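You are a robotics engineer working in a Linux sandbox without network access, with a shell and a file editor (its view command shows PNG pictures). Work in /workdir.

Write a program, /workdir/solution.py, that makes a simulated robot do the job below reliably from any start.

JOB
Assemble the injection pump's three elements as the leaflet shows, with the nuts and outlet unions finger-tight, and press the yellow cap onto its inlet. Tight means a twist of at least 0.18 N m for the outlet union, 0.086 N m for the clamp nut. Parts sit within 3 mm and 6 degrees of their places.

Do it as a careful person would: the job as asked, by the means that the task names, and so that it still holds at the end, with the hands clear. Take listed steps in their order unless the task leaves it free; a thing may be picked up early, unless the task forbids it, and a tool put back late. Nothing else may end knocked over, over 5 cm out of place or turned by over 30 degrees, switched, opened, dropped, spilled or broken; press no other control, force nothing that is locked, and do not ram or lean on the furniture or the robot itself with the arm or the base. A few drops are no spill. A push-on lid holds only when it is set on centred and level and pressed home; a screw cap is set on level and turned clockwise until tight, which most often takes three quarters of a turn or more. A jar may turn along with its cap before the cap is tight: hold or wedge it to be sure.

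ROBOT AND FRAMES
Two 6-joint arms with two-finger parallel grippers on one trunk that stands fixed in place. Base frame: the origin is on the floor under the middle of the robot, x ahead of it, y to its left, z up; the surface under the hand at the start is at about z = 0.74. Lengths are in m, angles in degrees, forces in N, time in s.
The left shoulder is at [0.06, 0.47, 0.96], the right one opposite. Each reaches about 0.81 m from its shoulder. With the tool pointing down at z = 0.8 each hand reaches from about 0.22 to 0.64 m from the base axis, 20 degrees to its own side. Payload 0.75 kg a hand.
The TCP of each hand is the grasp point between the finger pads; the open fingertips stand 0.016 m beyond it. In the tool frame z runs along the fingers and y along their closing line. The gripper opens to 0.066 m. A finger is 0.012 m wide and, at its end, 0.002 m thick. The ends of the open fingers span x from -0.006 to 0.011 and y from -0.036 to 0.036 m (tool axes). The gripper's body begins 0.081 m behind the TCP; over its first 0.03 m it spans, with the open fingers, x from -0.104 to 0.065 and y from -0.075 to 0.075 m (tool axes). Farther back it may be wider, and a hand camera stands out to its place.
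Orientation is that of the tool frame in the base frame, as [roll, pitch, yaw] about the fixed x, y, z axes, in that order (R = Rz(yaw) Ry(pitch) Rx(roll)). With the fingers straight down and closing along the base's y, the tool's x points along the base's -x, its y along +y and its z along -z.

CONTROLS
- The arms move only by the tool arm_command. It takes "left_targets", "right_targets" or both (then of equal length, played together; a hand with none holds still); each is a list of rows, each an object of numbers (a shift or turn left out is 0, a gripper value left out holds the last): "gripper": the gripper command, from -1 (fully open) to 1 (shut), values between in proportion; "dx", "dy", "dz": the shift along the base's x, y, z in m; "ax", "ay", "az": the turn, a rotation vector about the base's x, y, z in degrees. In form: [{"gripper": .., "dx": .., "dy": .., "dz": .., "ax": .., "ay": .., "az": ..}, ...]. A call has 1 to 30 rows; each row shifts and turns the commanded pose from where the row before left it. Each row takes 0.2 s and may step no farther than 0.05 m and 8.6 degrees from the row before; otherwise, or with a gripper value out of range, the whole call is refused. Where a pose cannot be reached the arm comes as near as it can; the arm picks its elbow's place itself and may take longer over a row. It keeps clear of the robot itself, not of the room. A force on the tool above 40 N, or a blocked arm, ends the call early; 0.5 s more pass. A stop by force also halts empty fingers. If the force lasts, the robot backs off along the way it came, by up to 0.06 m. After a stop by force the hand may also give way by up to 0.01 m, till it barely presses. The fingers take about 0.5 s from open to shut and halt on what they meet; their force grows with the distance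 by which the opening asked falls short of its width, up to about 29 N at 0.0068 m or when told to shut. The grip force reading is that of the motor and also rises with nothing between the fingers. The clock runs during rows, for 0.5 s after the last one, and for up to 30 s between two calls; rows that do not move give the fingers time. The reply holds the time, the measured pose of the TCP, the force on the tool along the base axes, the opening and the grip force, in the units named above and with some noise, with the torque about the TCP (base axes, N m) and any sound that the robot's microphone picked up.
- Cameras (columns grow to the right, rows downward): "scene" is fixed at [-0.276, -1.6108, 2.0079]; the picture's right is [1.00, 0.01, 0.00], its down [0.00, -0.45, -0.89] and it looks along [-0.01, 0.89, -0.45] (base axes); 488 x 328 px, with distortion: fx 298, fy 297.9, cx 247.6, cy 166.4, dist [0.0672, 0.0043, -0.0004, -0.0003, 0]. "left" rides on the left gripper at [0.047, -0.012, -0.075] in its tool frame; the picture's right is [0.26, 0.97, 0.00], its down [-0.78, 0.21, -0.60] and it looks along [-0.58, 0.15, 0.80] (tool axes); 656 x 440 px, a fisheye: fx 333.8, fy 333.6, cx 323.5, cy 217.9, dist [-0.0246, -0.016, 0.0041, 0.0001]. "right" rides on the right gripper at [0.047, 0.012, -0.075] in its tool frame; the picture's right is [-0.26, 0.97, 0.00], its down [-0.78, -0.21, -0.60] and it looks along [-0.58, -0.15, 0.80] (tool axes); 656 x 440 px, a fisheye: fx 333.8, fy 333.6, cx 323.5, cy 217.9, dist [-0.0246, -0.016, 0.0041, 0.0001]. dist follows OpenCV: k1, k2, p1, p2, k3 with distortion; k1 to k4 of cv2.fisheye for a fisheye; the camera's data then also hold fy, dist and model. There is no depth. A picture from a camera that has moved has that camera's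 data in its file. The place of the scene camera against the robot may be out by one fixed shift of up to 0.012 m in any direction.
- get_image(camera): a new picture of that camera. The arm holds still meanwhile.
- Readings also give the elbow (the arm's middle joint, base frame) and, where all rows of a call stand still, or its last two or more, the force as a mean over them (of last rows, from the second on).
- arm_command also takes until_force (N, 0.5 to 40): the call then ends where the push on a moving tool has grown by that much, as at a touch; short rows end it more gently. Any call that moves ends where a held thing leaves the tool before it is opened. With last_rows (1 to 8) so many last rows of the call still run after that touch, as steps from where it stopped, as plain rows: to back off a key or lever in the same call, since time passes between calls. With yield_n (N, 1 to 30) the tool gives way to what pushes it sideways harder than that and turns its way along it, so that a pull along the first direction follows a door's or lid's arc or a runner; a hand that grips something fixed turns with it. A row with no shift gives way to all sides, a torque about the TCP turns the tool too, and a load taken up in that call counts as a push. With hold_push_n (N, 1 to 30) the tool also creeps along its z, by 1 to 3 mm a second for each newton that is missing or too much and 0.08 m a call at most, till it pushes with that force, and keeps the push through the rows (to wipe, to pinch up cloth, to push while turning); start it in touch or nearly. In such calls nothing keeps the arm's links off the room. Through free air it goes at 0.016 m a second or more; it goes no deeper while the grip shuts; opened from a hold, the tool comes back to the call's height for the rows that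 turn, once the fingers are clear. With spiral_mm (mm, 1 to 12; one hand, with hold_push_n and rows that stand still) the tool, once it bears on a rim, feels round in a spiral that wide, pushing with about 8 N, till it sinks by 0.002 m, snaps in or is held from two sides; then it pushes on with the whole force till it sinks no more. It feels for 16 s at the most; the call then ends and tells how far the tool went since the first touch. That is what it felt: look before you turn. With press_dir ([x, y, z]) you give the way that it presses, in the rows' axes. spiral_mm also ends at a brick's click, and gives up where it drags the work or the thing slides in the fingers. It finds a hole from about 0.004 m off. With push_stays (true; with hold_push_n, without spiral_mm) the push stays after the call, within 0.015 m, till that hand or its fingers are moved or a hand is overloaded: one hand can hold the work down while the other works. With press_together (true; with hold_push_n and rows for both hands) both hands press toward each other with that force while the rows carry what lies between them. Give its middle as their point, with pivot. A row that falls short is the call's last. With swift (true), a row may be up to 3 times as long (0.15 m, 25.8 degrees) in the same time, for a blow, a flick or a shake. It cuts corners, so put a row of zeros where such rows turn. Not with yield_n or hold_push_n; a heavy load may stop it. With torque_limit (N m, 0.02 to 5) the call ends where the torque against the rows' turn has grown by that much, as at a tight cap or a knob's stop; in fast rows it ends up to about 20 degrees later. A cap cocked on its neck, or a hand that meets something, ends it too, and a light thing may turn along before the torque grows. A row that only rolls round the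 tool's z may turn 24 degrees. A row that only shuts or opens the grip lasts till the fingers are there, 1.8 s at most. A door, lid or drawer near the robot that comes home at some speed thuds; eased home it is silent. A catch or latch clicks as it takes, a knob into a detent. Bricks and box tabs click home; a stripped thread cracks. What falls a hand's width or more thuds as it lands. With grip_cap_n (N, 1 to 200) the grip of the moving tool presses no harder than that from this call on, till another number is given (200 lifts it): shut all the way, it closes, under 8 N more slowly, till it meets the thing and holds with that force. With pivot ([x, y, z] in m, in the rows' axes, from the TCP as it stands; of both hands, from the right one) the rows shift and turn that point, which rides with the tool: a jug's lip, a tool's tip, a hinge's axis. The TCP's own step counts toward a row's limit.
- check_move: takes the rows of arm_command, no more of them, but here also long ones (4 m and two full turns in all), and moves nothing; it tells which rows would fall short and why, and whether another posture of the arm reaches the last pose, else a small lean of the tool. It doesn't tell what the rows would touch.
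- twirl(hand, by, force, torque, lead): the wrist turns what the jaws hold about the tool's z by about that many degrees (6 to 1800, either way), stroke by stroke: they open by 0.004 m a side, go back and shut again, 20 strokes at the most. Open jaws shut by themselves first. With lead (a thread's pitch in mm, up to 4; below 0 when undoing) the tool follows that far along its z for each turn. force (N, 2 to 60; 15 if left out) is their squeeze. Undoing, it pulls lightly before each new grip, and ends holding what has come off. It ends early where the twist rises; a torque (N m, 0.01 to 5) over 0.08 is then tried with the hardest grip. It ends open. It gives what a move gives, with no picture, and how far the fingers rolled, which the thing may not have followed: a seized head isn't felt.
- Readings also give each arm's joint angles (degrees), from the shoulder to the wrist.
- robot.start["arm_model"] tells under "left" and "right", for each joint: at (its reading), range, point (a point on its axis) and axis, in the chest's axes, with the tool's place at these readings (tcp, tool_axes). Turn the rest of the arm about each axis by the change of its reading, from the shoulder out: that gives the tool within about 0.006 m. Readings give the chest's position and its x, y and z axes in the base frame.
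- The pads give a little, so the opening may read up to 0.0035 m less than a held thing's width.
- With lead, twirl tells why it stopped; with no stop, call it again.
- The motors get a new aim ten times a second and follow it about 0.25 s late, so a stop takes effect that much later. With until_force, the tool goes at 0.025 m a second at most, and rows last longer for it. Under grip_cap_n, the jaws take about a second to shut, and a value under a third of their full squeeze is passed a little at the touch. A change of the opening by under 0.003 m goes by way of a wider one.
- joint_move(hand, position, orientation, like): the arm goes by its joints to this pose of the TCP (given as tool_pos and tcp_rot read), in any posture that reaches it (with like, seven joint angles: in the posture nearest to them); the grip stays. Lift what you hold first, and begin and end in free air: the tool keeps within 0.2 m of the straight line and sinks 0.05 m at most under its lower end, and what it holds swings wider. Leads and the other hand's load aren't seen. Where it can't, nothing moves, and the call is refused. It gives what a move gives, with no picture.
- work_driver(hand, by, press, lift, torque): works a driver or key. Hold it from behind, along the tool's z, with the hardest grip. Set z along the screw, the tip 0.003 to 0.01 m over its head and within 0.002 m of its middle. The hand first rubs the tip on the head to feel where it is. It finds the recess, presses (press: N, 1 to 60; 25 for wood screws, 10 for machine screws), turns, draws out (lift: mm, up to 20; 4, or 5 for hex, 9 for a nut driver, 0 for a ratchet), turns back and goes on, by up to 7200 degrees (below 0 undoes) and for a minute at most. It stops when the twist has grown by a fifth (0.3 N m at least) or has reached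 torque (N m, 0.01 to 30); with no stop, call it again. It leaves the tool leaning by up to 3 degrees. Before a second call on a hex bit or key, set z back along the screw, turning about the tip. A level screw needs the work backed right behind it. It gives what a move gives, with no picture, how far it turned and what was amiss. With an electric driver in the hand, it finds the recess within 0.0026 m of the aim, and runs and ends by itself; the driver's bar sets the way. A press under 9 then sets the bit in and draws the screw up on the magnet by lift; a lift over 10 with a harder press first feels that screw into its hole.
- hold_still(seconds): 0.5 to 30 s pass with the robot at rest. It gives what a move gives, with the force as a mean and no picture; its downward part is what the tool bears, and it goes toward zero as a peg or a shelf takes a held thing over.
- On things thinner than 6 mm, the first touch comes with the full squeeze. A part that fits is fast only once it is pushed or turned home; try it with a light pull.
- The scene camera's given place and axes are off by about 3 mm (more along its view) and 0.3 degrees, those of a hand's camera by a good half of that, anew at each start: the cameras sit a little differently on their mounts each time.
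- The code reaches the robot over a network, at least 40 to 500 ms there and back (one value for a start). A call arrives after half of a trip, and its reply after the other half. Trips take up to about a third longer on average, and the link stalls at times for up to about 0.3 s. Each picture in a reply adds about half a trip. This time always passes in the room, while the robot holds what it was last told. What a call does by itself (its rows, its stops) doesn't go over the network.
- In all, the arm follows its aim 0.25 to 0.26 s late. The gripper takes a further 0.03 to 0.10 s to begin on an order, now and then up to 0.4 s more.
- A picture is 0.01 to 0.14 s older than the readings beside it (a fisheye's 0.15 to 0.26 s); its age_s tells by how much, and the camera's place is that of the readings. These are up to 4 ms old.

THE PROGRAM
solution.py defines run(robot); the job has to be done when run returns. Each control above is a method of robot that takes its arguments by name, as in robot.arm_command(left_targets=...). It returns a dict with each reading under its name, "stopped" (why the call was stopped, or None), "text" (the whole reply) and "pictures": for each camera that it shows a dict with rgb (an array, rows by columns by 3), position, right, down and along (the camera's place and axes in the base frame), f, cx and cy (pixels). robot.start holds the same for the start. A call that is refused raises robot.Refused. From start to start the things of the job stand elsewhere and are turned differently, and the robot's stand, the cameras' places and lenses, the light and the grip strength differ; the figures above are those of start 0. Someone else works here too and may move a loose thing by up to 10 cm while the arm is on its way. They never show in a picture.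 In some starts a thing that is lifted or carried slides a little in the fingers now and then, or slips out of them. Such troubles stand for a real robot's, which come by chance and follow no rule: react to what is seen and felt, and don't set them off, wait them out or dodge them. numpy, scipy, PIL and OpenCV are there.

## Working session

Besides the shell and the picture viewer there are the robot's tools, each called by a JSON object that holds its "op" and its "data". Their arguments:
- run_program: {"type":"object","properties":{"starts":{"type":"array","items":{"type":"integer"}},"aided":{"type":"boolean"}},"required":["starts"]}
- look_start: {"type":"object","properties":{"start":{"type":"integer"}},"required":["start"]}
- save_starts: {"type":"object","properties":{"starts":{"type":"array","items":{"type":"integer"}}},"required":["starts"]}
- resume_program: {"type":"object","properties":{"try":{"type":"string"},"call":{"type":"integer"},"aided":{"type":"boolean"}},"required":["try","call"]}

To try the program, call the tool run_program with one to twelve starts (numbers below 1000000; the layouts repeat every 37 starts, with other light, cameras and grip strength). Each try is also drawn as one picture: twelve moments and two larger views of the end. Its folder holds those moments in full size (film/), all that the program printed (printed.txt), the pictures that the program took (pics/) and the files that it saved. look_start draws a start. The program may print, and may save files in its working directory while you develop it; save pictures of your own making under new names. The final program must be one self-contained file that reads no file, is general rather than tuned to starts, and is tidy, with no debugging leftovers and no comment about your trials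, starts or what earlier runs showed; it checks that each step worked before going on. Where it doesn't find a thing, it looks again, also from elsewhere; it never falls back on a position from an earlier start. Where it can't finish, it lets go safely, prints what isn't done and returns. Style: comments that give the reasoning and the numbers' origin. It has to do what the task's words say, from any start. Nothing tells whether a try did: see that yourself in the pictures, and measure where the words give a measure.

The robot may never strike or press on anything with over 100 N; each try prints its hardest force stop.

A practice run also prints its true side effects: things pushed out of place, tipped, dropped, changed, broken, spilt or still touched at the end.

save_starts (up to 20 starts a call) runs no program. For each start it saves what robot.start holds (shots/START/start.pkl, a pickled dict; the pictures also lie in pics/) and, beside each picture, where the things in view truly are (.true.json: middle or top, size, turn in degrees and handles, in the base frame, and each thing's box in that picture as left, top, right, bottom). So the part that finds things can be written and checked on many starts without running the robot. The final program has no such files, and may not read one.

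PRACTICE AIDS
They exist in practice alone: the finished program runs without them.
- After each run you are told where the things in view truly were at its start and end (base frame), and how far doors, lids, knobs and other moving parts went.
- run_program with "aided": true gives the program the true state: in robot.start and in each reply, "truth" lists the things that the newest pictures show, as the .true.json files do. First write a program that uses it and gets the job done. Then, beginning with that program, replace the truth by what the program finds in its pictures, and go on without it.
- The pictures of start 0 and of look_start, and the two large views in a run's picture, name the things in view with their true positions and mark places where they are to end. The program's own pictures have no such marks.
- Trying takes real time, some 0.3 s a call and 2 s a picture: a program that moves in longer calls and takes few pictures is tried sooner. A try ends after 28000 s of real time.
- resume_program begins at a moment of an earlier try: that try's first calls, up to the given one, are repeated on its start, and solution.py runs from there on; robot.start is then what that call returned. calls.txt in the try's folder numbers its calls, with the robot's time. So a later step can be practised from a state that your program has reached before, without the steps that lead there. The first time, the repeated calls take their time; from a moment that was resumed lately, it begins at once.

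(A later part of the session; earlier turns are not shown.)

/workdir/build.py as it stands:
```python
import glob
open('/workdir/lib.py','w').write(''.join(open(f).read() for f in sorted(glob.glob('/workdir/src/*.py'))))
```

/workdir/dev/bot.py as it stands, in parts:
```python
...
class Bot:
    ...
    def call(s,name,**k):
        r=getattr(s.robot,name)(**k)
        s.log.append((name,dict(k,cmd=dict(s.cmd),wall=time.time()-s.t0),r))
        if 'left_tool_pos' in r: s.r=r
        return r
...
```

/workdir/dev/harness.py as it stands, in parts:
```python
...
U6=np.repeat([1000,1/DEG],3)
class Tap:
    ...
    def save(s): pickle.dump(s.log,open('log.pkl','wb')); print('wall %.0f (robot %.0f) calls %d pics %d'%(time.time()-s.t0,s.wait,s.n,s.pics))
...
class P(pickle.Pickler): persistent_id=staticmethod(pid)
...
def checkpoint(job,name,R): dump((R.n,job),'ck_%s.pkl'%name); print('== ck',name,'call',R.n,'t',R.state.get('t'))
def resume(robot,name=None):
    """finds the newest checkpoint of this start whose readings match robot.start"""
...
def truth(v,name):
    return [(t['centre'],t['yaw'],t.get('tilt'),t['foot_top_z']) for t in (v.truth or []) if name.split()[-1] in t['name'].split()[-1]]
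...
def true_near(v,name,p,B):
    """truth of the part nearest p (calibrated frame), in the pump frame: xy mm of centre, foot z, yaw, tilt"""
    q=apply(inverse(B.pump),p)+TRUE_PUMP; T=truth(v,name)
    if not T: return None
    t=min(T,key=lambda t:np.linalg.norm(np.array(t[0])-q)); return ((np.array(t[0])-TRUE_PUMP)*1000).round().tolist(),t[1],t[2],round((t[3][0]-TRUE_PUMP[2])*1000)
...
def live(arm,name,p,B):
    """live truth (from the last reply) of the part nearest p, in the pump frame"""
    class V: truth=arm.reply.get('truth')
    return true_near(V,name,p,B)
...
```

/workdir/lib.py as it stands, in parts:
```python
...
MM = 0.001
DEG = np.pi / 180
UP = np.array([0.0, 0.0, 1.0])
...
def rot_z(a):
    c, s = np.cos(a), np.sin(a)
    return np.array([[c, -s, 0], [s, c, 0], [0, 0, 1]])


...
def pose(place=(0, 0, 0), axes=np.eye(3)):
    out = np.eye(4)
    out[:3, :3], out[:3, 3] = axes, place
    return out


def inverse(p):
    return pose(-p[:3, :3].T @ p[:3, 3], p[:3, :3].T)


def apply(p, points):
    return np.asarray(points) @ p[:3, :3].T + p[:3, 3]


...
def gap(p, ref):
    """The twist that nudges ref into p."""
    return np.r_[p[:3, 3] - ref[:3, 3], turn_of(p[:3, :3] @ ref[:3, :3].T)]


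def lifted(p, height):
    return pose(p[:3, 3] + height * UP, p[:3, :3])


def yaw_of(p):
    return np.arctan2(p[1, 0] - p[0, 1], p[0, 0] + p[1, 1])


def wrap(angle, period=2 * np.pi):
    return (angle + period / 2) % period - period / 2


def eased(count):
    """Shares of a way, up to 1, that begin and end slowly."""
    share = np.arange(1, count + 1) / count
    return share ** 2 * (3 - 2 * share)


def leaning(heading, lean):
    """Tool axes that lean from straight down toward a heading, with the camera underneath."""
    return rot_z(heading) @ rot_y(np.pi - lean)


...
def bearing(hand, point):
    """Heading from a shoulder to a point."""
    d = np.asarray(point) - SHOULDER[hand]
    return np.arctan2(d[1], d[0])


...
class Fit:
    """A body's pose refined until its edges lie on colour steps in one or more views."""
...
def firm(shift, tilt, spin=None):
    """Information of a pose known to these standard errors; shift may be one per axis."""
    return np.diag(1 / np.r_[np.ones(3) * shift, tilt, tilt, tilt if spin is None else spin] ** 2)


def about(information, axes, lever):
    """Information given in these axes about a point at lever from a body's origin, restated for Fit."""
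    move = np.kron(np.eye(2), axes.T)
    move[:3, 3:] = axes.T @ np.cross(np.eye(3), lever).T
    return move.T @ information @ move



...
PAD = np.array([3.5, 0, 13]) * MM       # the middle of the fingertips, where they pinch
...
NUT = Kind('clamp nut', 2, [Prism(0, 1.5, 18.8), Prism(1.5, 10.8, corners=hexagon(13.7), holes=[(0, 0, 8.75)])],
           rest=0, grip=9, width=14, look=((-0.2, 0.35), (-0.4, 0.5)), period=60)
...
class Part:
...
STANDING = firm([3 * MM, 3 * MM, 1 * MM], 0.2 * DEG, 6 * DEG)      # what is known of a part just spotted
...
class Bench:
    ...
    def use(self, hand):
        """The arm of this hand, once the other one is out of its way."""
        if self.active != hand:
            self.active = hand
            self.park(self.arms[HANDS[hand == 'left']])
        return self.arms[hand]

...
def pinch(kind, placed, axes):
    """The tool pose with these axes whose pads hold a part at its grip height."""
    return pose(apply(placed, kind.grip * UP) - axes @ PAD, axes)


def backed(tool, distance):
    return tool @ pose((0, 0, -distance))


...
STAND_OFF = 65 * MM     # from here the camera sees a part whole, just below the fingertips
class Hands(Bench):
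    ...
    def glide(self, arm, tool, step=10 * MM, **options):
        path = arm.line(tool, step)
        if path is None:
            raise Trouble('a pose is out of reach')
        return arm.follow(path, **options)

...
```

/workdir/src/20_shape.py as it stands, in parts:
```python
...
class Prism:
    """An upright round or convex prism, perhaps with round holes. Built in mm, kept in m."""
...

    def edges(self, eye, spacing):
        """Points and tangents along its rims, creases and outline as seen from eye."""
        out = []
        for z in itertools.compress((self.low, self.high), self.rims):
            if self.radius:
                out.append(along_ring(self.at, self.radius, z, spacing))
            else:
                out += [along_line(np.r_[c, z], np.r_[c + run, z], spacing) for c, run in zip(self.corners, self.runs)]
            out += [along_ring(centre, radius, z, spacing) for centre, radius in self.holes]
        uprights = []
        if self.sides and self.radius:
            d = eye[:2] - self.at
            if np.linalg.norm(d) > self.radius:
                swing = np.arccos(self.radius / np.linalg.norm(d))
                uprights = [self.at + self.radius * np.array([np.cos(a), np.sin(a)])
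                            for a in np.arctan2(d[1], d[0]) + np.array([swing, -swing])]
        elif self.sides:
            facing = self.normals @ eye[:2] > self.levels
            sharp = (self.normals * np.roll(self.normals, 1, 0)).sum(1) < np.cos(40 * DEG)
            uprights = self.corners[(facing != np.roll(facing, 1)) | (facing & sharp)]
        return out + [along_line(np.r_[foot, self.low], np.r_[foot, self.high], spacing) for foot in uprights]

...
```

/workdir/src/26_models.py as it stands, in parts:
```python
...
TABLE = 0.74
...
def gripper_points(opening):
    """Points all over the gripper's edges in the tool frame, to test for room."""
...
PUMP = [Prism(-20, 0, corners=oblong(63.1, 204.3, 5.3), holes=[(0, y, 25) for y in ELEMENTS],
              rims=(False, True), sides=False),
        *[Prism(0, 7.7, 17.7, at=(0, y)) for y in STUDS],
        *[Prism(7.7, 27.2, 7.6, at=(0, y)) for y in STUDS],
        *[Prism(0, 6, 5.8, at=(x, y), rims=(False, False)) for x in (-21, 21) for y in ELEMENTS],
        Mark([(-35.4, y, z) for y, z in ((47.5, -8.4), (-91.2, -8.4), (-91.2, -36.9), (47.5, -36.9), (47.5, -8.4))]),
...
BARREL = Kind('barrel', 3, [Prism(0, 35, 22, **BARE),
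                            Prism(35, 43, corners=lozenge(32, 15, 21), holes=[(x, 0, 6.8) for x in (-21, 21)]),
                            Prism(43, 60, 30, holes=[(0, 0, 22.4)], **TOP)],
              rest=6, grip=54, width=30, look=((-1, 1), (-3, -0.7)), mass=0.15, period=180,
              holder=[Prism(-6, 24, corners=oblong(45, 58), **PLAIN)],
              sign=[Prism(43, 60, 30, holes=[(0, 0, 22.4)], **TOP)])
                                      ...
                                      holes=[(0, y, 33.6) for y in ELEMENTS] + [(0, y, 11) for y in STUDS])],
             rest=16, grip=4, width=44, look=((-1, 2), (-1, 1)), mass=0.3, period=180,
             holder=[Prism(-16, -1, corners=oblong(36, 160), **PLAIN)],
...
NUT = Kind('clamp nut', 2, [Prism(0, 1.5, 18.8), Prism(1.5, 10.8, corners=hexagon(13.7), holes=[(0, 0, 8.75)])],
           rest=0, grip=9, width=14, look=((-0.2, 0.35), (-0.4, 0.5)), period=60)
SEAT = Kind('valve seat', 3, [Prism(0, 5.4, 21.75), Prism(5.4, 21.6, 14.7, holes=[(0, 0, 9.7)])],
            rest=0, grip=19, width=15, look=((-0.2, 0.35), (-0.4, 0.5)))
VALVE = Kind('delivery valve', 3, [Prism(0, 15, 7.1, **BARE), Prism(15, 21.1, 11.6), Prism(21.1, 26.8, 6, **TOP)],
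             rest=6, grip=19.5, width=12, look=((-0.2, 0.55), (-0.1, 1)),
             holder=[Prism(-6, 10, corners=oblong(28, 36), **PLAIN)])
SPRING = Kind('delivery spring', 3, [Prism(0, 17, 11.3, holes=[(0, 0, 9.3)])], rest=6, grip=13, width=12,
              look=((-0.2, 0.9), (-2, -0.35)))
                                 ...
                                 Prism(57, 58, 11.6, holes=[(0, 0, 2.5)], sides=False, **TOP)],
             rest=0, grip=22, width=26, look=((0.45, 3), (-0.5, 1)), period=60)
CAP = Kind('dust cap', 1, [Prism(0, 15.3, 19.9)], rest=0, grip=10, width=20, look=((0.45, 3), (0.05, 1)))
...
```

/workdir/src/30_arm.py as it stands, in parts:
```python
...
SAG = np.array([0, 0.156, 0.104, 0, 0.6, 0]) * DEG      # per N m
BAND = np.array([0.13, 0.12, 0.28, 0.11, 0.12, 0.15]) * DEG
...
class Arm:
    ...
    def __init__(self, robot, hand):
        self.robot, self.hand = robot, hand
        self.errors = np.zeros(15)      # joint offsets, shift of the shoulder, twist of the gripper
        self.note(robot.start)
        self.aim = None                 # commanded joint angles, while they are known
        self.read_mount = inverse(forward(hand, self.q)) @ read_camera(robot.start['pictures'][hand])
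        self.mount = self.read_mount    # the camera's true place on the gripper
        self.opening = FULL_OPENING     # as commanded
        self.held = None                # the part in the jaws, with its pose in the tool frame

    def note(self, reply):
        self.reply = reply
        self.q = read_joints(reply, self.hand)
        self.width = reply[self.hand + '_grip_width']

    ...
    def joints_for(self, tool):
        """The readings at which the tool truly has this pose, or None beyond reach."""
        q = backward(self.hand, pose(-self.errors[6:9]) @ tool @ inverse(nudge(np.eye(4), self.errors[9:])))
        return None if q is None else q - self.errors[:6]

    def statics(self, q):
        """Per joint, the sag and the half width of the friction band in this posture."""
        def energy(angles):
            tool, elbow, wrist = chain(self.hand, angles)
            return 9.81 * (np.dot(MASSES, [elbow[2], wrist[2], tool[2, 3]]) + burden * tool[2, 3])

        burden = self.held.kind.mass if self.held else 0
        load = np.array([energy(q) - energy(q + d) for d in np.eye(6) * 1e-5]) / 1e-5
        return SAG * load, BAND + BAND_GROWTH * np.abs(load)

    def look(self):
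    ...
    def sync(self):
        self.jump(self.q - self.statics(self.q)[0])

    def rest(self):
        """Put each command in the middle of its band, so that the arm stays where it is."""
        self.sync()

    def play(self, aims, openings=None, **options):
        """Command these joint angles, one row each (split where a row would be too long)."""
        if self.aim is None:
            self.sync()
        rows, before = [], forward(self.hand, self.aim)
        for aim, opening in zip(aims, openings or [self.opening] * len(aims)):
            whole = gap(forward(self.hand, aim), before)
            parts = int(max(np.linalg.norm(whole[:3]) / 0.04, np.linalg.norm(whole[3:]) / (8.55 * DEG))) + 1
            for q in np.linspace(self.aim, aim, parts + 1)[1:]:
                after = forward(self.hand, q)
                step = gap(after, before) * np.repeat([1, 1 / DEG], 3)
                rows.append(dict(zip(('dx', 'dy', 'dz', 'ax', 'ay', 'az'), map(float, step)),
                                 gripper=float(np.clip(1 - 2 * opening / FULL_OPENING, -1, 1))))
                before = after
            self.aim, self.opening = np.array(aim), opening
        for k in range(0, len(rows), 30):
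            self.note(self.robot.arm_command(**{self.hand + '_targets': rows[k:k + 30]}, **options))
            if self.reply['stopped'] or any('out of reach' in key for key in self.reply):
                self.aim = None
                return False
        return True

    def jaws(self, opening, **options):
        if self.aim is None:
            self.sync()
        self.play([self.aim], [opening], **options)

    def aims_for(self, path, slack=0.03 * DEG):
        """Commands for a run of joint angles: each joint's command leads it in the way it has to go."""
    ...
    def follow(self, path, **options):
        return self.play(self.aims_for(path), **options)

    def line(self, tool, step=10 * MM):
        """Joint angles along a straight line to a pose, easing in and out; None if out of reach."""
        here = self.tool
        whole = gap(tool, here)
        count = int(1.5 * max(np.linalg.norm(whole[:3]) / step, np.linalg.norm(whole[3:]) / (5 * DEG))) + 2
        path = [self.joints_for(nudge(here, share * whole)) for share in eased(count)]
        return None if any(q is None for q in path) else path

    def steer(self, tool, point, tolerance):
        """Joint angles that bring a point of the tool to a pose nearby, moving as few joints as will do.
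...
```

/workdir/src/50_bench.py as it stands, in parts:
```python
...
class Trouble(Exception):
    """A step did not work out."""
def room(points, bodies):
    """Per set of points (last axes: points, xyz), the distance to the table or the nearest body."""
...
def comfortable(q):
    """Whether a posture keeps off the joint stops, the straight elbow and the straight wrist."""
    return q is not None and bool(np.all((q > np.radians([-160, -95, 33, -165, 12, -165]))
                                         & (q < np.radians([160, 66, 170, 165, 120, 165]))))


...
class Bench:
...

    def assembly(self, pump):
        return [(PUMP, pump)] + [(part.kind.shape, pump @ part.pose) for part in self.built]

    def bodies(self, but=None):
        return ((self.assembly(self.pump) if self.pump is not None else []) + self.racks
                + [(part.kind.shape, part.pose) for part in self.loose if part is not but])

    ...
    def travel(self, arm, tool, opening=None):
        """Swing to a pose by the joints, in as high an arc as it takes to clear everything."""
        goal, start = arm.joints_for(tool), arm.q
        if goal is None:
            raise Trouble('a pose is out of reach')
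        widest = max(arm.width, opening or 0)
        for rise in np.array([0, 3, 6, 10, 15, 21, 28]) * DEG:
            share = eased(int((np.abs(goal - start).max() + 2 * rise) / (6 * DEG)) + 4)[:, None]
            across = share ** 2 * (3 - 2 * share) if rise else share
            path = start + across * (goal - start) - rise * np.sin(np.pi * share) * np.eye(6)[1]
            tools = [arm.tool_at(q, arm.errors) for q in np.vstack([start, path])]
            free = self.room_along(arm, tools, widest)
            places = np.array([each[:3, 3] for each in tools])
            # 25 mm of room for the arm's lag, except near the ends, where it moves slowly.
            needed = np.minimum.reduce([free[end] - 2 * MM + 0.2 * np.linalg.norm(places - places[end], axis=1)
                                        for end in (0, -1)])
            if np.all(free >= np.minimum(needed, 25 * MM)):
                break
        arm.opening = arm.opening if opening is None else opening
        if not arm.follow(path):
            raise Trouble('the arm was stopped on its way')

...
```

View /workdir/pics/m1.png

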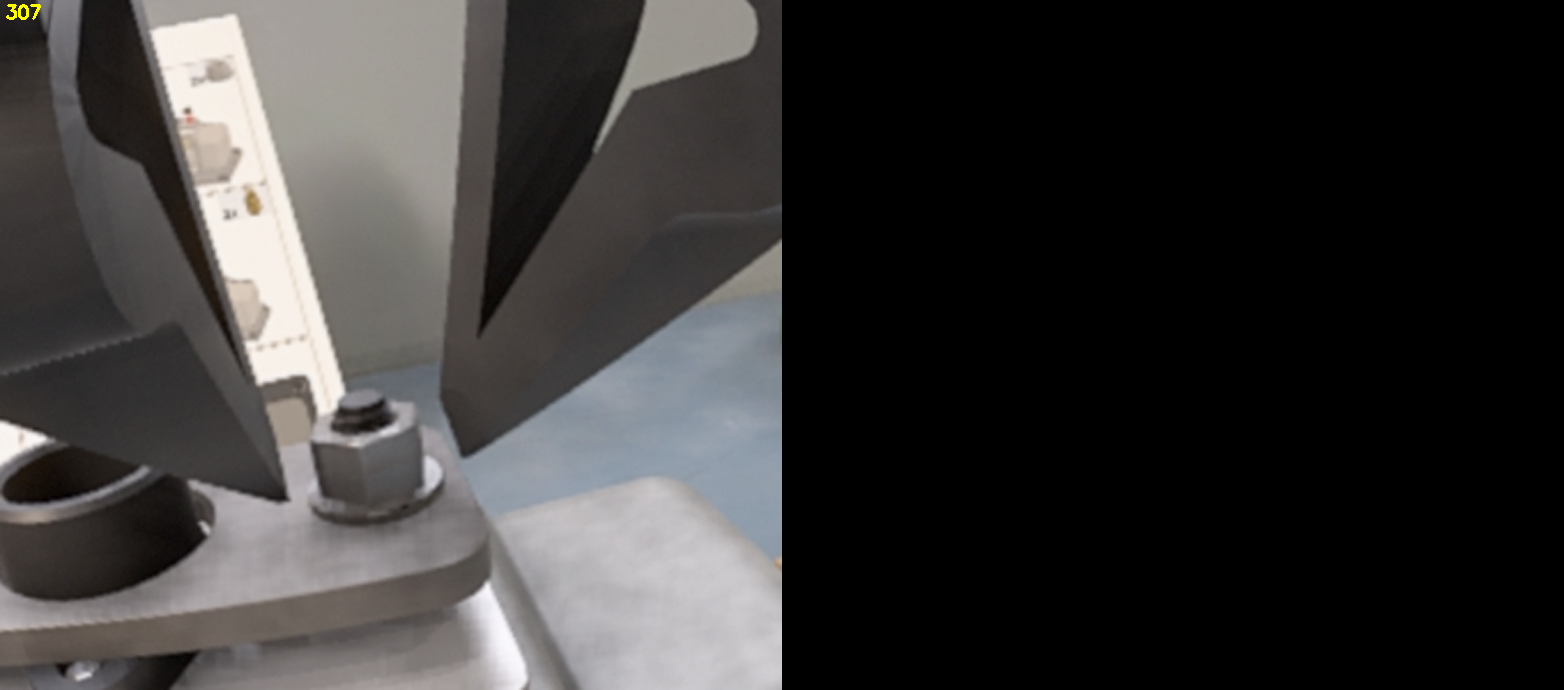

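```bash
cd /workdir
sed -i 's/np.linalg.norm(whole\[3:\]) \/ (8.55 \* DEG))) + 1/np.linalg.norm(whole[3:]) \/ ((20 if options.get("swift") else 8.5) * DEG))) + 1/' src/30_arm.py; python3 build.py
cat > solution.py <<'E'
import sys; sys.path[:0]=['/workdir','/workdir/dev']
from harness import *
def run(robot):
    R,B,name=resume(robot); B.__class__=Hands
    try:
      for a in B.arms.values(): a.aim=None
      arm=B.use('right'); K=NUT; home=pose((0,-0.09,0.013)); lean=40*DEG; P=B.P
      H=68*DEG; h=1.0*MM-1.5*MM; W=0.023
      at=lambda h,heading: pinch(K,lifted(P@home,h),leaning(heading,lean))
      def where():
          t=arm.tool; return np.r_[(apply(inverse(P@home),apply(t,PAD))-K.grip*UP)/MM,np.arctan2(t[1,2],t[0,2])/DEG]
      nut=lambda: live(arm,'nut',(P@home)[:3,3],B)
      arm.rest(); arm.jaws(W); v=arm.look(); note(truth(v,'nut'))
      share=np.array([.14,.38,.63,.87,1])
      for k in range(3):
          arm.sync()
          rows=[(arm.q,W)]+[(arm.joints_for(at(h,H-(1-s)*60*DEG)),W) for s in share]
          rows+=[(rows[-1][0],W),(rows[-1][0],0)]+[(arm.joints_for(at(h-s*1.25*MM/6,H-s*60*DEG)),0) for s in share]
          aims=arm.aims_for([q for q,o in rows]); aims[0]=arm.aim
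          t=arm.reply['t']; ok=arm.play(aims,[o for q,o in rows],swift=True); h=max(h-1.25*MM/6,-1.5*MM)
          note(k,h/MM,ok,where(),arm.width/MM,arm.reply['right_torque'][2],arm.reply['t']-t,nut())
      for k in range(4):
          arm.rest(); arm.jaws(W); arm.follow([arm.joints_for(at(h,H-(1-s)*60*DEG)) for s in eased(10)]); arm.jaws(0)
          note('closed',where(),arm.width/MM,nut())
          n=3 if k==0 else 6
          for j in range(n):
              ok=arm.follow([arm.joints_for(at(h,H-(j+s)*60/n*DEG)) for s in (.33,.66,1)])
              note('  ',ok,where(),arm.width/MM,np.array(arm.reply['right_torque'])*100,np.array(arm.reply['right_wrist_force']),(nut() or [0,0])[1])
          h=max(h-1.25*MM/6,-1.5*MM)
      arm.rest(); arm.jaws(W); B.glide(arm,backed(arm.tool,STAND_OFF)); arm.held=None; B.built.append(Part(K,home)); B.active=None; B.use('left')
      checkpoint(B,'nut1',R)
    finally: R.save()
E
```

```text
(no output)
```

{"op": "resume_program", "data": {"try": "028_start0", "call": 283, "aided": true}}

```text
start 0: the program ran to its end; ended at 771 s after 51 calls; force stops 0; side effects: none; picture: runs/029_start0/film.png
truly, at the start (base frame, m): flanged barrel middle [0.65, 0.363, 0.776], turned -90.0 degrees; valve seat middle [0.453, 0.29, 0.751], turned -72.0 degrees; delivery valve middle [0.495, 0.353, 0.759], turned -90.0 degrees; delivery spring middle [0.498, -0.182, 0.755], turned -103.0 degrees; flanged barrel middle [0.65, 0.305, 0.776], turned -90.0 degrees; valve seat middle [0.529, 0.255, 0.751], turned -97.0 degrees; delivery valve middle [0.495, 0.295, 0.759], turned -90.0 degrees; delivery spring middle [0.495, -0.239, 0.755], turned -89.0 degrees; flanged barrel middle [0.65, 0.247, 0.776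], turned -90.0 degrees; valve seat middle [0.443, 0.117, 0.751], turned -79.0 degrees; delivery valve middle [0.495, 0.237, 0.759], turned -90.0 degrees; delivery spring middle [0.503, -0.289, 0.755], turned -84.0 degrees; clamp plate middle [0.65, -0.28, 0.759], turned -90.0 degrees; outlet union middle [0.676, -0.125, 0.769], turned -80.0 degrees; outlet union middle [0.575, -0.222, 0.769], turned -90.0 degrees; outlet union middle [0.578, -0.331, 0.769], turned -101.0 degrees
truly, at the end (base frame, m): flanged barrel middle [0.565, 0.08, 0.858], turned -90.0 degrees; delivery spring middle [0.498, -0.182, 0.755], turned -103.0 degrees; flanged barrel middle [0.565, 0.03, 0.858], turned -90.0 degrees; valve seat middle [0.529, 0.255, 0.751], turned -97.0 degrees; delivery spring middle [0.495, -0.239, 0.755], turned -89.0 degrees; flanged barrel middle [0.565, -0.02, 0.858], turned -90.0 degrees; valve seat middle [0.443, 0.117, 0.751], turned -79.0 degrees; delivery valve middle [0.495, 0.237, 0.759], turned -90.0 degrees; delivery spring middle [0.503, -0.289, 0.755], turned -84.0 degrees; clamp plate middle [0.565, 0.029, 0.873], turned -90.0 degrees; outlet union middle [0.676, -0.125, 0.769], turned -80.0 degrees; outlet union middle [0.575, -0.222, 0.769], turned -90.0 degrees; outlet union middle [0.578, -0.331, 0.769], turned -101.0 degrees; clamp nut middle [0.546, -0.285, 0.746], turned -73.0 degrees; clamp nut middle [0.565, -0.06, 0.881], turned -67.0 degrees; dust cap middle [0.569, 0.458, 0.748], turned -112.0 degrees
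resumed from 028_start0/ck_nutmid.pkl 0.4
[([0.546, -0.285, 0.746], -73.0, 0, [0.74, 0.751]), ([0.565, -0.06, 0.882], -114.0, 0, [0.877, 0.888])]
0 -0.71 True [ 1.7 -0.1 1.9 8.5] 13.30 0.14 3.90 ([0.0, -90.0, 19.0], -172.0, 0, 14)
1 -0.92 True [ 1. -0.1 1.8 8.8] 13.30 0.09 3.90 ([0.0, -90.0, 19.0], 127.0, 0, 13)
2 -1.12 True [ 0.7 -0.3 -0.5 8.7] 16.60 0.08 3.90 ([0.0, -90.0, 19.0], 75.0, 0, 13)
closed [ 0.3 0.9 -0.4 68.2] 16.50 ([0.0, -90.0, 19.0], 88.0, 0, 13)
   True [ 0.2 0.3 -1.2 48.2] 16.50 [-3. 36. 2.] [13.5 10.7 -2.5] 67.00
   True [ 0.8 0. -0.7 28.6] 16.50 [31. -6. 4.] [-7.2 -8.4 -0.7] 48.00
   True [ 1.2 -0.3 -0.5 8.4] 16.50 [26. -7. 12.] [-4.8 -7.8 -2.1] 28.00
closed [-0.5 -0.9 1.2 68.3] 13.20 ([0.0, -90.0, 19.0], 6.0, 0, 13)
   True [-0.7 -1.  0.8 58.4] 13.20 [-2. 19. 10.] [7.1 4.2 0.8] -3.00
   True [-0.5 -0.7 0.6 48.2] 13.20 [-9. 28. 5.] [4.6 1.9 2.3] -14.00
   True [-0.6 -0.6 0.7 37.9] 13.10 [ 5. 16. 5.] [ 2.7 1.9 -0.1] -23.00
   True [-0.3 -0.9 0.8 28.4] 13.10 [ 28. -13.  6.] [-15.3 -12.9  3.9] -33.00
   True [-0.3 -0.2 0.9 17.9] 13.20 [30. -2. 15.] [-13.5 -13.8  3. ] -43.00
   True [-0.3 0.  1.  8. ] 13.20 [28. 4. 24.] [-11.9 -13.6  3.1] -52.00
closed [-0.3 0.3 -0.7 68.2] 16.50 ([0.0, -90.0, 18.0], -52.0, 0, 13)
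   True [ 0.2 1. -1.1 58.4] 16.60 [-3. 23. 26.] [16. 10.2 -3.6] -53.00
   True [ 0.7 0.7 -1. 47.9] 16.40 [ 0. 24. 27.] [15.4 12. -3.8] -59.00
   True [ 0.6 0.1 -1. 38.2] 16.50 [-3. -1. 21.] [12.7 10.8 -3.3] -64.00
   True [ 1.3 0.1 0.7 28.5] 14.90 [25. -7. 23.] [-9.4 -9.2 1.1] -65.00
   True [ 0.8 -0.1 1. 18.2] 14.80 [26. -1. 12.] [-8.2 -8.2 1.2] -65.00
   True [-0.1 -0.3 1.1 8.4] 14.10 [27. 1. 13.] [ -7.7 -10.1  0.3] -65.00
closed [-0.1 0.3 0.8 68.3] 14.50 ([0.0, -90.0, 18.0], -64.0, 0, 13)
   True [ 0.1 0.4 0.5 58.1] 13.30 [-3. 33. 11.] [14.6 9. -1.1] -64.00
   True [ 0.4 0.4 0.6 48.1] 13.60 [-6. 27. 34.] [14.6 10.3 -3.4] -66.00
   True [ 0.3 0.  0.7 38. ] 14.40 [-8. 24. 21.] [14.4 11.4 -1.1] -67.00
   True [ 0.1 -0.2 1.1 28.6] 15.20 [ 23. -12. 24.] [ -9.5 -10.3  0.5] -67.00
   True [ 0.6 -0.1 1. 18.4] 15.20 [26. -4. 17.] [-10.4 -10.8  2.1] -67.00
   True [1.5 0.2 1.1 8.3] 14.30 [22. 1. 4.] [-11.9 -12.3  2.7] -67.00
== ck nut1 call 334 t 770.4
wall 154 (robot 153) calls 334 pics 1
```

```bash
cd /workdir; cat runs/029_start0/printed.txt | head -14
```

```text
resumed from 028_start0/ck_nutmid.pkl 0.4
[([0.546, -0.285, 0.746], -73.0, 0, [0.74, 0.751]), ([0.565, -0.06, 0.882], -114.0, 0, [0.877, 0.888])]
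0 -0.71 True [ 1.7 -0.1 1.9 8.5] 13.30 0.14 3.90 ([0.0, -90.0, 19.0], -172.0, 0, 14)
1 -0.92 True [ 1. -0.1 1.8 8.8] 13.30 0.09 3.90 ([0.0, -90.0, 19.0], 127.0, 0, 13)
2 -1.12 True [ 0.7 -0.3 -0.5 8.7] 16.60 0.08 3.90 ([0.0, -90.0, 19.0], 75.0, 0, 13)
closed [ 0.3 0.9 -0.4 68.2] 16.50 ([0.0, -90.0, 19.0], 88.0, 0, 13)
   True [ 0.2 0.3 -1.2 48.2] 16.50 [-3. 36. 2.] [13.5 10.7 -2.5] 67.00
   True [ 0.8 0. -0.7 28.6] 16.50 [31. -6. 4.] [-7.2 -8.4 -0.7] 48.00
   True [ 1.2 -0.3 -0.5 8.4] 16.50 [26. -7. 12.] [-4.8 -7.8 -2.1] 28.00
closed [-0.5 -0.9 1.2 68.3] 13.20 ([0.0, -90.0, 19.0], 6.0, 0, 13)
   True [-0.7 -1.  0.8 58.4] 13.20 [-2. 19. 10.] [7.1 4.2 0.8] -3.00
   True [-0.5 -0.7 0.6 48.2] 13.20 [-9. 28. 5.] [4.6 1.9 2.3] -14.00
   True [-0.6 -0.6 0.7 37.9] 13.10 [ 5. 16. 5.] [ 2.7 1.9 -0.1] -23.00
   True [-0.3 -0.9 0.8 28.4] 13.10 [ 28. -13.  6.] [-15.3 -12.9  3.9] -33.00
```

```bash
cd /workdir
python3 - <<'E'
import re
p='/workdir/src/20_shape.py'; s=open(p).read()
s=s.replace('''    def edges(self, eye, spacing):
        """Points and tangents along its rims''','''    def moved(self, placed, plain=False):
        """A copy for another frame, in which this one's stands upright. A plain copy is only in the way."""
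        def flat(points):
            return np.asarray(points) @ placed[:2, :2].T / MM

        return Prism((self.low + placed[2, 3]) / MM, (self.high + placed[2, 3]) / MM,
                     self.radius and 2 * self.radius / MM, None if self.radius else flat(self.corners - self.at),
                     flat(self.at) + placed[:2, 3] / MM,
                     [(*flat(centre - self.at), 2 * radius / MM) for centre, radius in self.holes],
                     (False, False) if plain else self.rims, self.sides and not plain)

    def edges(self, eye, spacing):
        """Points and tangents along its rims''')
open(p,'w').write(s)
p='/workdir/src/26_models.py'; s=open(p).read()
s=s.replace('mass=0.15','mass=0.22').replace('rest=0, grip=9, width=14','rest=0, grip=10.5, width=13.5').replace('rest=0, grip=19, width=15','rest=0, grip=20, width=15')
s=s.replace('grip=19.5','grip=20.5').replace('rest=6, grip=13,','rest=6, grip=15.5,').replace('look=((0.45, 3), (-0.5, 1)), period=60','look=((0.45, 3), (-0.5, 1)), mass=0.14, period=60')
s=s.replace('rest=16, grip=4, width=44','rest=16, grip=-1, width=44')
open(p,'w').write(s)
p='/workdir/src/30_arm.py'; s=open(p).read()
s=s.replace('''+ burden * tool[2, 3])

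        burden = self.held.kind.mass if self.held else 0
''','''+ burden * apply(tool, centre)[2])

        burden, centre = (self.held.kind.mass, self.held.pose[:3, 3]) if self.held else (0, PAD)
''').replace("return SAG * load, BAND","return SAG * load + self.trim, BAND")
s=s.replace("        self.held = None                # the part","        self.trim = np.zeros(6)         # sag that the model misses in this posture, with this load\n        self.held = None                # the part")
open(p,'w').write(s)
p='/workdir/src/50_bench.py'; s=open(p).read()
s=s.replace("np.radians([160, 66, 170","np.radians([160, 67, 170")
s=s.replace('''    def assembly(self, pump):
        return [(PUMP, pump)] + [(part.kind.shape, pump @ part.pose) for part in self.built]
''','''    def assembly(self, but=None):
        """The pump with what is on it, as one shape. Only parts that fit snugly give edges to go by."""
        return PUMP + [prism.moved(part.pose, plain=part.kind not in (BARREL, SEAT))
                       for part in self.built if part is not but for prism in part.kind.shape]
''').replace("(self.assembly(self.pump) if self.pump is not None else [])","([] if self.pump is None else [(self.assembly(but), self.pump)])")
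s=s.replace("        arm.opening = arm.opening if opening is None else opening\n","        arm.opening, arm.trim = arm.opening if opening is None else opening, np.zeros(6)\n")
open(p,'w').write(s)
E
cat > src/60_handle.py <<'E'

# ---------------------------------------------------------------- picking a part up and putting it in

def note(*words):
    pass


SPARE = 14 * MM         # how much wider than a part the jaws open
STAND_OFF = 65 * MM     # from here the camera sees a part whole, just below the fingertips
STROKE = 60 * DEG       # from one pair of a hexagon's flats to the next


class Place:
    """Where a part belongs, in the pump's frame. Given in mm, kept in m.

    entry: the height above its home at which it can first touch something.
    stop: the height at which it is let go, or at which its thread takes."""

    def __init__(self, kind, x, y, z, entry, stop, pitch=0):
        self.kind, self.pose = kind, pose(np.array([x, y, z]) * MM)
        self.entry, self.stop, self.pitch = entry * MM, stop * MM, pitch * MM


def pinch(kind, placed, axes):
    """The tool pose with these axes whose pads hold a part at its grip height."""
    return pose(apply(placed, kind.grip * UP) - axes @ PAD, axes)


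def backed(tool, distance):
    return tool @ pose((0, 0, -distance))


def upright(placed):
    return pose(placed[:3, 3], rot_z(yaw_of(placed)))


def heading_of(tool):
    return np.arctan2(-tool[0, 1], tool[1, 1])


class Hands(Bench):
    """The moves that handle one part."""

    def glide(self, arm, tool, step=10 * MM, **options):
        path = arm.line(tool, step)
        if path is None:
            raise Trouble('a pose is out of reach')
        return arm.follow(path, **options)

    def hone(self, arm, tool, point, aside, high, tries=4):
        """Bring a point of the tool to its place. Every move scatters by 0.5 mm, so it may take a few."""
        tolerance = np.r_[aside, aside, high, [1 * DEG] * 3]
        for attempt in range(tries + 1):
            miss = apply(tool, point) - apply(arm.tool, point)
            note('hone', miss / MM)
            if attempt == tries or np.hypot(*miss[:2]) < aside and abs(miss[2]) < high:
                return
            before, goal = arm.q, arm.steer(tool, point, tolerance)
            arm.follow([goal])
            # Part of a miss comes back every time, so a part of it is allowed for from now on.
            arm.trim = arm.trim + 0.4 * (arm.q - goal) * (goal != before)

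    def merit(self, arm, tools, opening, but=None):
        """How good a set of poses is: room for the gripper up to 8 mm, and elbow and wrist well bent."""
        joints = [arm.joints_for(tool) for tool in tools]
        if not all(map(comfortable, joints)):
            return -np.inf
        free = room(np.array([apply(tool, gripper_points(round(opening, 3))) for tool in tools]), self.bodies(but))
        return (min(free.min(), 8 * MM) / MM + min(min(q[2] for q in joints) / DEG - 50, 0) / 5
                + min(min(q[4] for q in joints) / DEG - 30, 0) / 8)

    def merit_at(self, arm, kind, placed, heading, lean, rise, but=None, sweep=0):
        """Merit of gripping a part here, with the ways there and away; swings from the bearing count against it."""
        tool = pinch(kind, placed, leaning(heading, lean))
        tools = [tool, backed(tool, 20 * MM), backed(tool, STAND_OFF), lifted(tool, rise)]
        tools += [pinch(kind, placed, leaning(heading - share * sweep, lean)) for share in (0.5, 1) if sweep]
        swing = wrap(heading - sweep / 2 - bearing(arm.hand, placed[:3, 3]))
        return self.merit(arm, tools, kind.width + SPARE, but) - abs(swing) / (40 * DEG)

    def picks(self, arm, part, lean):
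        """Merit and heading of the best way to pick a part up with this lean."""
        kind, ahead = part.kind, bearing(arm.hand, part.pose[:3, 3])
        if kind.period:     # the jaws must meet a hexagon's flats
            headings = ahead + wrap(yaw_of(part.pose) - ahead, kind.period) + np.arange(-2, 3) * kind.period
        else:
            headings = ahead + np.arange(-100, 101, 12.5) * DEG
        return max((self.merit_at(arm, kind, part.pose, heading, lean, 45 * MM, part), heading) for heading in headings)

    def plan(self, arm, part, home, rise, sweep=0):
        """Merit, lean, and the headings for picking a part up and for putting it down at home."""
        kind, options = part.kind, []
        for lean in np.arange(15, 56, 5) * DEG:
            puts = [(self.merit_at(arm, kind, home, heading, lean, rise, part, sweep), heading)
                    for heading in bearing(arm.hand, home[:3, 3]) + sweep / 2 + np.arange(-40, 41, 5) * DEG]
            puts = [put for put in puts if put[0] > -3]
            if kind is BARREL:      # its flange must keep its turn against the pump
                turned = wrap(yaw_of(part.pose) - yaw_of(home), np.pi)
                pairs = [((self.merit_at(arm, kind, part.pose, put[1] + turned, lean, 45 * MM, part), put[1] + turned), put)
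                         for put in puts]
            else:
                pairs = [(self.picks(arm, part, lean), max(puts))] if puts else []
            # The steeper the camera looks down, the better it sees into holes.
            options += [(min(pick[0], put[0]) + (pick[0] + put[0]) / 4 - lean / (15 * DEG), lean, pick[1], put[1])
                        for pick, put in pairs]
        return max(options, default=(-np.inf, 0, 0, 0))

    def inspect(self, view, part):
        """Fit a loose part anew, close up."""
        others = self.bodies(part)
        fit = Fit([view], part.kind.shape + part.kind.holder, part.pose, STANDING,
                  [body for body in others if body[0] is not part.kind.holder], reaches=(8, 5, 3, 2, 2))
        note('inspect', gap(fit.pose, part.pose) * U6, fit.match, fit.count)
        return fit

    def fetch(self, arm, part, lean, heading):
        kind = part.kind
        self.travel(arm, backed(pinch(kind, part.pose, leaning(heading, lean)), STAND_OFF), kind.width + SPARE)
        seen = upright(self.inspect(arm.look(), part).pose)
        heading += wrap(yaw_of(seen) - yaw_of(part.pose)) if kind.period else 0
        part.pose = seen
        tool = pinch(kind, part.pose, leaning(heading, lean))
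        self.glide(arm, lifted(tool, 1 * MM), 7 * MM)
        self.hone(arm, tool, PAD, 1.2 * MM, 1.5 * MM)
        arm.rest()
        arm.jaws(0)
        note('closed', arm.width, gap(arm.tool, tool) * U6)
        held = inverse(arm.tool) @ part.pose
        held[1, 3] -= apply(held, kind.grip * UP)[1]        # the jaws have centred it
        self.loose.remove(part)
        arm.held = Part(kind, held)
        up = lifted(arm.tool, 40 * MM)
        done = self.glide(arm, up, 4 * MM)
        note('lifted', done, arm.width, gap(arm.tool, up) * U6)

    def in_hand(self, arm, view):
        """Fit the held part. Between the pads it can slide a little and swing about their closing line."""
        kind, expected = arm.held.kind, arm.tool @ arm.held.pose
        across = arm.tool[:3, 1]
        axes = np.c_[np.cross(across, expected[:3, 2]), across, expected[:3, 2]]
        prior = about(np.diag(1 / np.array([1 * MM, 0.25 * MM, 1.5 * MM, 1 * DEG, 3 * DEG, 3 * DEG]) ** 2),
                      axes, kind.grip * expected[:3, 2])
        fit = Fit([view], kind.shape, expected, prior, reaches=(8, 5, 3, 2, 2))
        note('in hand', gap(fit.pose, expected) * U6, fit.match, fit.count)
        return fit

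    def pump_in(self, arm, view, others=()):
        """The pump's pose as this picture has it, which cancels what is left of the arm's errors here."""
        fit = Fit([view], self.assembly(), self.pump, firm(1.5 * MM, 0.15 * DEG), others, reaches=(6, 4, 3, 2))
        note('pump', gap(fit.pose, self.pump) * U6, fit.match, fit.count)
        return fit.pose

    def holding(self, arm, home, heading):
        """The tool pose that holds the part upright at home: turned as home is, or for this heading."""
        if heading is None:
            return home @ inverse(arm.held.pose)
        tool = inverse(arm.held.pose)
        return pose(home[:3, 3], rot_z(heading - heading_of(tool))) @ tool

    def set_down(self, arm, spot, heading):
        """Stand the held part on the table."""
        kind = arm.held.kind
        self.travel(arm, lifted(self.holding(arm, spot, heading), 30 * MM))
        arm.held.pose = inverse(arm.tool) @ self.in_hand(arm, arm.look()).pose
        self.glide(arm, lifted(self.holding(arm, spot, heading), -2.5 * MM), 4 * MM)
        arm.rest()
        placed = upright(arm.tool @ arm.held.pose)
        note('down', gap(placed, spot) * U6)
        placed[2, 3] = TABLE
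        self.let_go(arm)
        self.loose.append(Part(kind, placed))
        return self.loose[-1]

    def let_go(self, arm):
        arm.jaws(arm.held.kind.width + SPARE)
        arm.held = None
        self.glide(arm, backed(arm.tool, STAND_OFF))

    def insert(self, arm, place, heading):
        """Lower the held part to its stop. Gives its home as this arm sees it."""
        def tool(height):
            return self.holding(arm, lifted(home, height), heading)

        def height():
            note('  at', gap(arm.tool @ arm.held.pose, home) * U6)
            return (arm.tool @ arm.held.pose)[2, 3] - home[2, 3]

        kind, home = place.kind, self.pump @ place.pose
        self.travel(arm, tool(place.entry + 30 * MM))
        self.glide(arm, tool(place.entry + 8 * MM), 7 * MM)
        view = arm.look()
        seen = self.in_hand(arm, view).pose
        arm.held.pose = inverse(arm.tool) @ seen
        home = self.pump_in(arm, view, [(kind.shape, seen)]) @ place.pose
        self.hone(arm, tool(place.entry + 4 * MM), arm.held.pose[:3, 3], 0.6 * MM, 2 * MM)
        self.glide(arm, tool(place.stop - 2 * MM), 2.5 * MM)
        height()
        return home

    def verify(self, arm, place):
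        view = arm.look()
        pump = self.pump_in(arm, view, [(place.kind.shape, self.pump @ place.pose)])
        fit = Fit([view], place.kind.shape, pump @ place.pose, firm([1 * MM, 1 * MM, 3 * MM], 3 * DEG, 10 * DEG),
                  [(self.assembly(), pump)], reaches=(8, 5, 3, 2, 2))
        note('verify', gap(inverse(pump) @ fit.pose, place.pose) * U6, fit.match, fit.count,
             true_near(view, place.kind.name, fit.pose[:3, 3], self))
        return inverse(pump) @ fit.pose

    def swing(self, arm, kind, placed, lean, first, last, rows):
        return [arm.joints_for(pinch(kind, placed, leaning(heading, lean)))
                for heading in first + (last - first) * (eased(rows) + np.linspace(0, 1, rows + 1)[1:]) / 2]

    def stroke(self, arm, kind, placed, lean, heading, share=1.0):
        """Open, swing back, shut and turn, all in one call."""
        wide = kind.width + 11 * MM
        arm.sync()
        back = self.swing(arm, kind, placed, lean, heading_of(arm.tool), heading, 5)
        on = self.swing(arm, kind, placed, lean, heading, heading - share * STROKE, int(1 + 5 * share))
        aims = arm.aims_for(back + back[-1:] * 3 + on)
        return arm.play([arm.aim] + aims, [wide] * 8 + [0] * (len(on) + 1), swift=True)
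E
cat >> dev/harness.py <<'E'
lib.true_near=true_near; lib.live=live
_resume=resume
def resume(robot,name=None):
    R,B,n=_resume(robot,name)
    if B:
        for a in B.arms.values(): a.aim=None; a.trim=np.zeros(6)
    return R,B,n
E
python3 build.py
cat > solution.py <<'E'
import sys; sys.path[:0]=['/workdir','/workdir/dev']
from harness import *
def run(robot):
    R,B,name=resume(robot); B.__class__=Hands
    try:
      K=NUT; arm=B.use('right'); part=[p for p in B.loose if p.kind is K][0]; spot=pose((0.38,0.02,TABLE))
      m,lean,pick,put=B.plan(arm,part,spot,0.03); note('plan',m,lean/DEG,pick/DEG,put/DEG)
      B.fetch(arm,part,lean,pick); part=B.set_down(arm,spot,put)
      arm=B.use('left'); place=Place(NUT,0,90,13,16,8.7,1.25)
      m,lean,pick,put=B.plan(arm,part,B.pump@place.pose,0.046,STROKE); note('plan',m,lean/DEG,pick/DEG,put/DEG)
      B.fetch(arm,part,lean,pick); home=B.insert(arm,place,put); h=place.stop
      arm.follow(B.swing(arm,K,lifted(home,h-3*MM),lean,put,put-STROKE,12)); arm.held=None
      def where():
          t=arm.tool; return np.r_[(apply(inverse(home),apply(t,PAD))-K.grip*UP)/MM,heading_of(t)/DEG]
      h=(where()[2])*MM; note(where())
      for k in range(50):
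          h=max(h-place.pitch/6,0)
          if h>0.5*MM:
              ok=B.stroke(arm,K,lifted(home,h),lean,put)
              if k%4==0 or not ok or abs(arm.width-0.0132)>0.0004: note(k,h/MM,ok,where(),arm.width/MM,arm.reply['left_torque'][2])
          else:
              ok=B.stroke(arm,K,lifted(home,h),lean,put,1/3); w=[arm.width]; tq=[arm.reply['left_torque'][2]]
              for s in (1/3,2/3):
                  arm.follow(B.swing(arm,K,lifted(home,h),lean,put-s*STROKE,put-(s+1/3)*STROKE,4)); w.append(arm.width); tq.append(arm.reply['left_torque'][2])
              note(k,h/MM,ok,where(),np.array(w)/MM,np.array(tq)*100)
              if np.ptp(w)>0.6*MM: break
      arm.rest(); arm.jaws(K.width+SPARE); B.glide(arm,backed(arm.tool,STAND_OFF)); B.verify(arm,place); B.built.append(Part(K,place.pose))
      checkpoint(B,'nut2',R)
      K=SEAT; place=Place(SEAT,0,-50,10,14,6)
      m,lean,pick,put,part=max(((*B.plan(arm,p,lifted(B.pump@place.pose,place.stop),0.04),p) for p in B.loose if p.kind is K),key=lambda o:o[0]); note('plan',m,lean/DEG,pick/DEG,put/DEG)
      B.fetch(arm,part,lean,pick); B.insert(arm,place,put); arm.look(); B.let_go(arm); B.built.append(Part(K,upright(B.verify(arm,place))))
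      checkpoint(B,'seat1',R)
    finally: R.save()
E
```

```text
(no output)
```

{"op": "resume_program", "data": {"try": "029_start0", "call": 334, "aided": true}}

```text
start 0: the program ran to its end; ended at 1118 s after 148 calls; force stops 0; side effects: none; picture: runs/030_start0/film.png
truly, at the start (base frame, m): flanged barrel middle [0.65, 0.363, 0.776], turned -90.0 degrees; valve seat middle [0.453, 0.29, 0.751], turned -72.0 degrees; delivery valve middle [0.495, 0.353, 0.759], turned -90.0 degrees; delivery spring middle [0.498, -0.182, 0.755], turned -103.0 degrees; flanged barrel middle [0.65, 0.305, 0.776], turned -90.0 degrees; valve seat middle [0.529, 0.255, 0.751], turned -97.0 degrees; delivery valve middle [0.495, 0.295, 0.759], turned -90.0 degrees; delivery spring middle [0.495, -0.239, 0.755], turned -89.0 degrees; flanged barrel middle [0.65, 0.247, 0.776], turned -90.0 degrees; valve seat middle [0.443, 0.117, 0.751], turned -79.0 degrees; delivery valve middle [0.495, 0.237, 0.759], turned -90.0 degrees; delivery spring middle [0.503, -0.289, 0.755], turned -84.0 degrees; clamp plate middle [0.65, -0.28, 0.759], turned -90.0 degrees; outlet union middle [0.676, -0.125, 0.769], turned -80.0 degrees; outlet union middle [0.575, -0.222, 0.769], turned -90.0 degrees; outlet union middle [0.578, -0.331, 0.769], turned -101.0 degrees
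truly, at the end (base frame, m): flanged barrel middle [0.565, 0.08, 0.858], turned -90.0 degrees; delivery spring middle [0.498, -0.182, 0.755], turned -103.0 degrees; flanged barrel middle [0.565, 0.03, 0.858], turned -90.0 degrees; valve seat middle [0.529, 0.255, 0.751], turned -97.0 degrees; delivery spring middle [0.495, -0.239, 0.755], turned -89.0 degrees; flanged barrel middle [0.565, -0.02, 0.858], turned -90.0 degrees; valve seat middle [0.565, -0.02, 0.885], turned -115.0 degrees; delivery valve middle [0.495, 0.237, 0.759], turned -90.0 degrees; delivery spring middle [0.503, -0.289, 0.755], turned -84.0 degrees; clamp plate middle [0.565, 0.029, 0.873], turned -90.0 degrees; outlet union middle [0.676, -0.125, 0.769], turned -80.0 degrees; outlet union middle [0.575, -0.222, 0.769], turned -90.0 degrees; outlet union middle [0.578, -0.331, 0.769], turned -101.0 degrees; clamp nut middle [0.565, 0.12, 0.881], turned -70.0 degrees; clamp nut middle [0.565, -0.06, 0.881], turned -67.0 degrees; leaflet middle [0.849, 0.156, 0.873], turned -79.0 degrees
 46.14 56.85
inspect [-0.3 0.4 0.3 0.  0.  0.6] 0.78 143
hone [ 1.5 1.4 -0.5]
hone [ 0.2 1.2 -0.9]
closed 0.0130 [-0.1 -1.1 1.1 0. -0.1 0. ]
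lifted True 0.0130 [ 1.  0.4 0.8 0. -0.4 0.2]
in hand [-0.1 -0.4 -0.2 -0.3 0.2 0.7] 0.67 157
down [ 0.3 1.1 -0.2 0.  0. 57.7]
plan 8.19 20.00 -62.32 -13.62
inspect [ 1.1 0.2 -0.1 0.  0.  1.8] 0.74 141
hone [-0.3 -1.5 -0.8]
hone [-0.5 -0.8 0.5]
closed 0.0134 [ 0.3 0.4 -0.4 -0.1 0.2 -0.3]
lifted True 0.0134 [-1.  0.6 -0.1 0.1 0.2 0.2]
in hand [-0.9 0.2 0.7 1.7 6.4 1.5] 0.42 149
pump [ 0. -0.4 -0.3 -0.1 0.  0. ] 0.63 1080
hone [ 3.3 -1.5 1.2]
hone [ 0.9 2.5 -0.6]
hone [ 1.7 -0.4 1. ]
hone [0.2 0.7 0. ]
hone [ 0.  0.8 -0.1]
  at [ 0.8 -0.9 13.7 -0.6 -0.3 107.4]
[ -0.4  0.  7.2 -73.4]
0 7.04 True [ -0.3  0.3  6.3 -73.5] 13.40 0.11
4 6.20 True [ -0.6  1.4  5.6 -73.8] 13.40 0.0600
8 5.37 True [ -0.5  0.  5. -73.5] 13.40 0.11
9 5.16 True [ -0.5 -0.4  2. -73.7] 16.70 0.0600
12 4.54 True [ -0.6  0.7  4.2 -73.8] 13.30 0.11
15 3.91 True [ -0.3 -1.2  1.5 -73.5] 16.80 0.14
16 3.70 True [ -0.3 -0.2  3.1 -73.7] 13.40 0.13
19 3.08 True [ -0.6  0.2  0. -73.5] 16.80 0.0700
20 2.87 True [ -0.4  0.2  2.9 -73.8] 13.40 0.0700
24 2.04 True [ -0.8  1.1  0.2 -73.5] 16.20 0.0700
25 1.83 True [ -0.2 -0.8 -0.8 -73.6] 16.30 0.08
26 1.62 True [ -0.7  0.8  0. -73.6] 16.10 0.0700
27 1.41 True [ -0.7  1.  0.1 -73.6] 15.20 0.10
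28 1.20 True [ -0.2 -0.8  0.9 -73.5] 14.70 0.0700
30 0.79 True [ -0.9  1.  -1.2 -73.5] 16.10 0.09
32 0.37 True [ -0.2 -0.7  0. -73.5] [13.5 13.5 13.5] [0. 9. 8.]
33 0.16 True [ -0.5  0.5 -0.1 -73.6] [13.5 13.5 13.5] [0. 6. 9.]
34 0.0000 True [ -0.3  0.2 -0.6 -73.1] [13.5 13.5 13.5] [ 1. 11. 20.]
35 0.0000 True [ -0.2  0.2 -0.2 -71.6] [13.5 13.5 13.4] [ 9. 27. 40.]
36 0.0000 True [ -0.3  0.3 -0.5 -71.7] [15.1 14.4 13.3] [23. 4. 39.]
pump [-0.2 -0.3 -0.5 0. -0.1 0.1] 0.72 454
verify [ 0.4 -0.4 0.7 -1.6 -0.7 -7.4] 0.77 123 ([0.0, 90.0, 18.0], -70.0, 0, 13)
== ck nut2 call 460 t 1068.6
plan 6.41 45.00 -3.89 -43.11
inspect [0.4 0.3 0.3 0. 0. 0. ] 0.59 149
hone [ 1.3 -1.1 -1. ]
hone [ 1. -0.3 0. ]
closed 0.0129 [-0.7 0.  0.4 0.  0.5 0.1]
lifted True 0.0129 [-0.3 -0.1 -0.6 0.  0.1 0. ]
in hand [ 0.3 -0.3 0.4 -0.5 -0.4 0. ] 0.62 186
pump [-0.3 -0.1 0.6 0.  0.  0.1] 0.60 562
hone [-0.6 0.3 -5. ]
hone [-0.4 0.1 -0.8]
  at [ 1.2 -0.6  5.8  0.  -0.2 -40.1]
pump [-0.1 0.  0.5 0. -0.1 0.1] 0.64 608
verify [ 0.2 0.2 2.  0. -0.3 0. ] 0.64 74 ([0.0, -50.0, 22.0], -115.0, 0, 11)
== ck seat1 call 482 t 1116.9
wall 498 (robot 487) calls 482 pics 9
```

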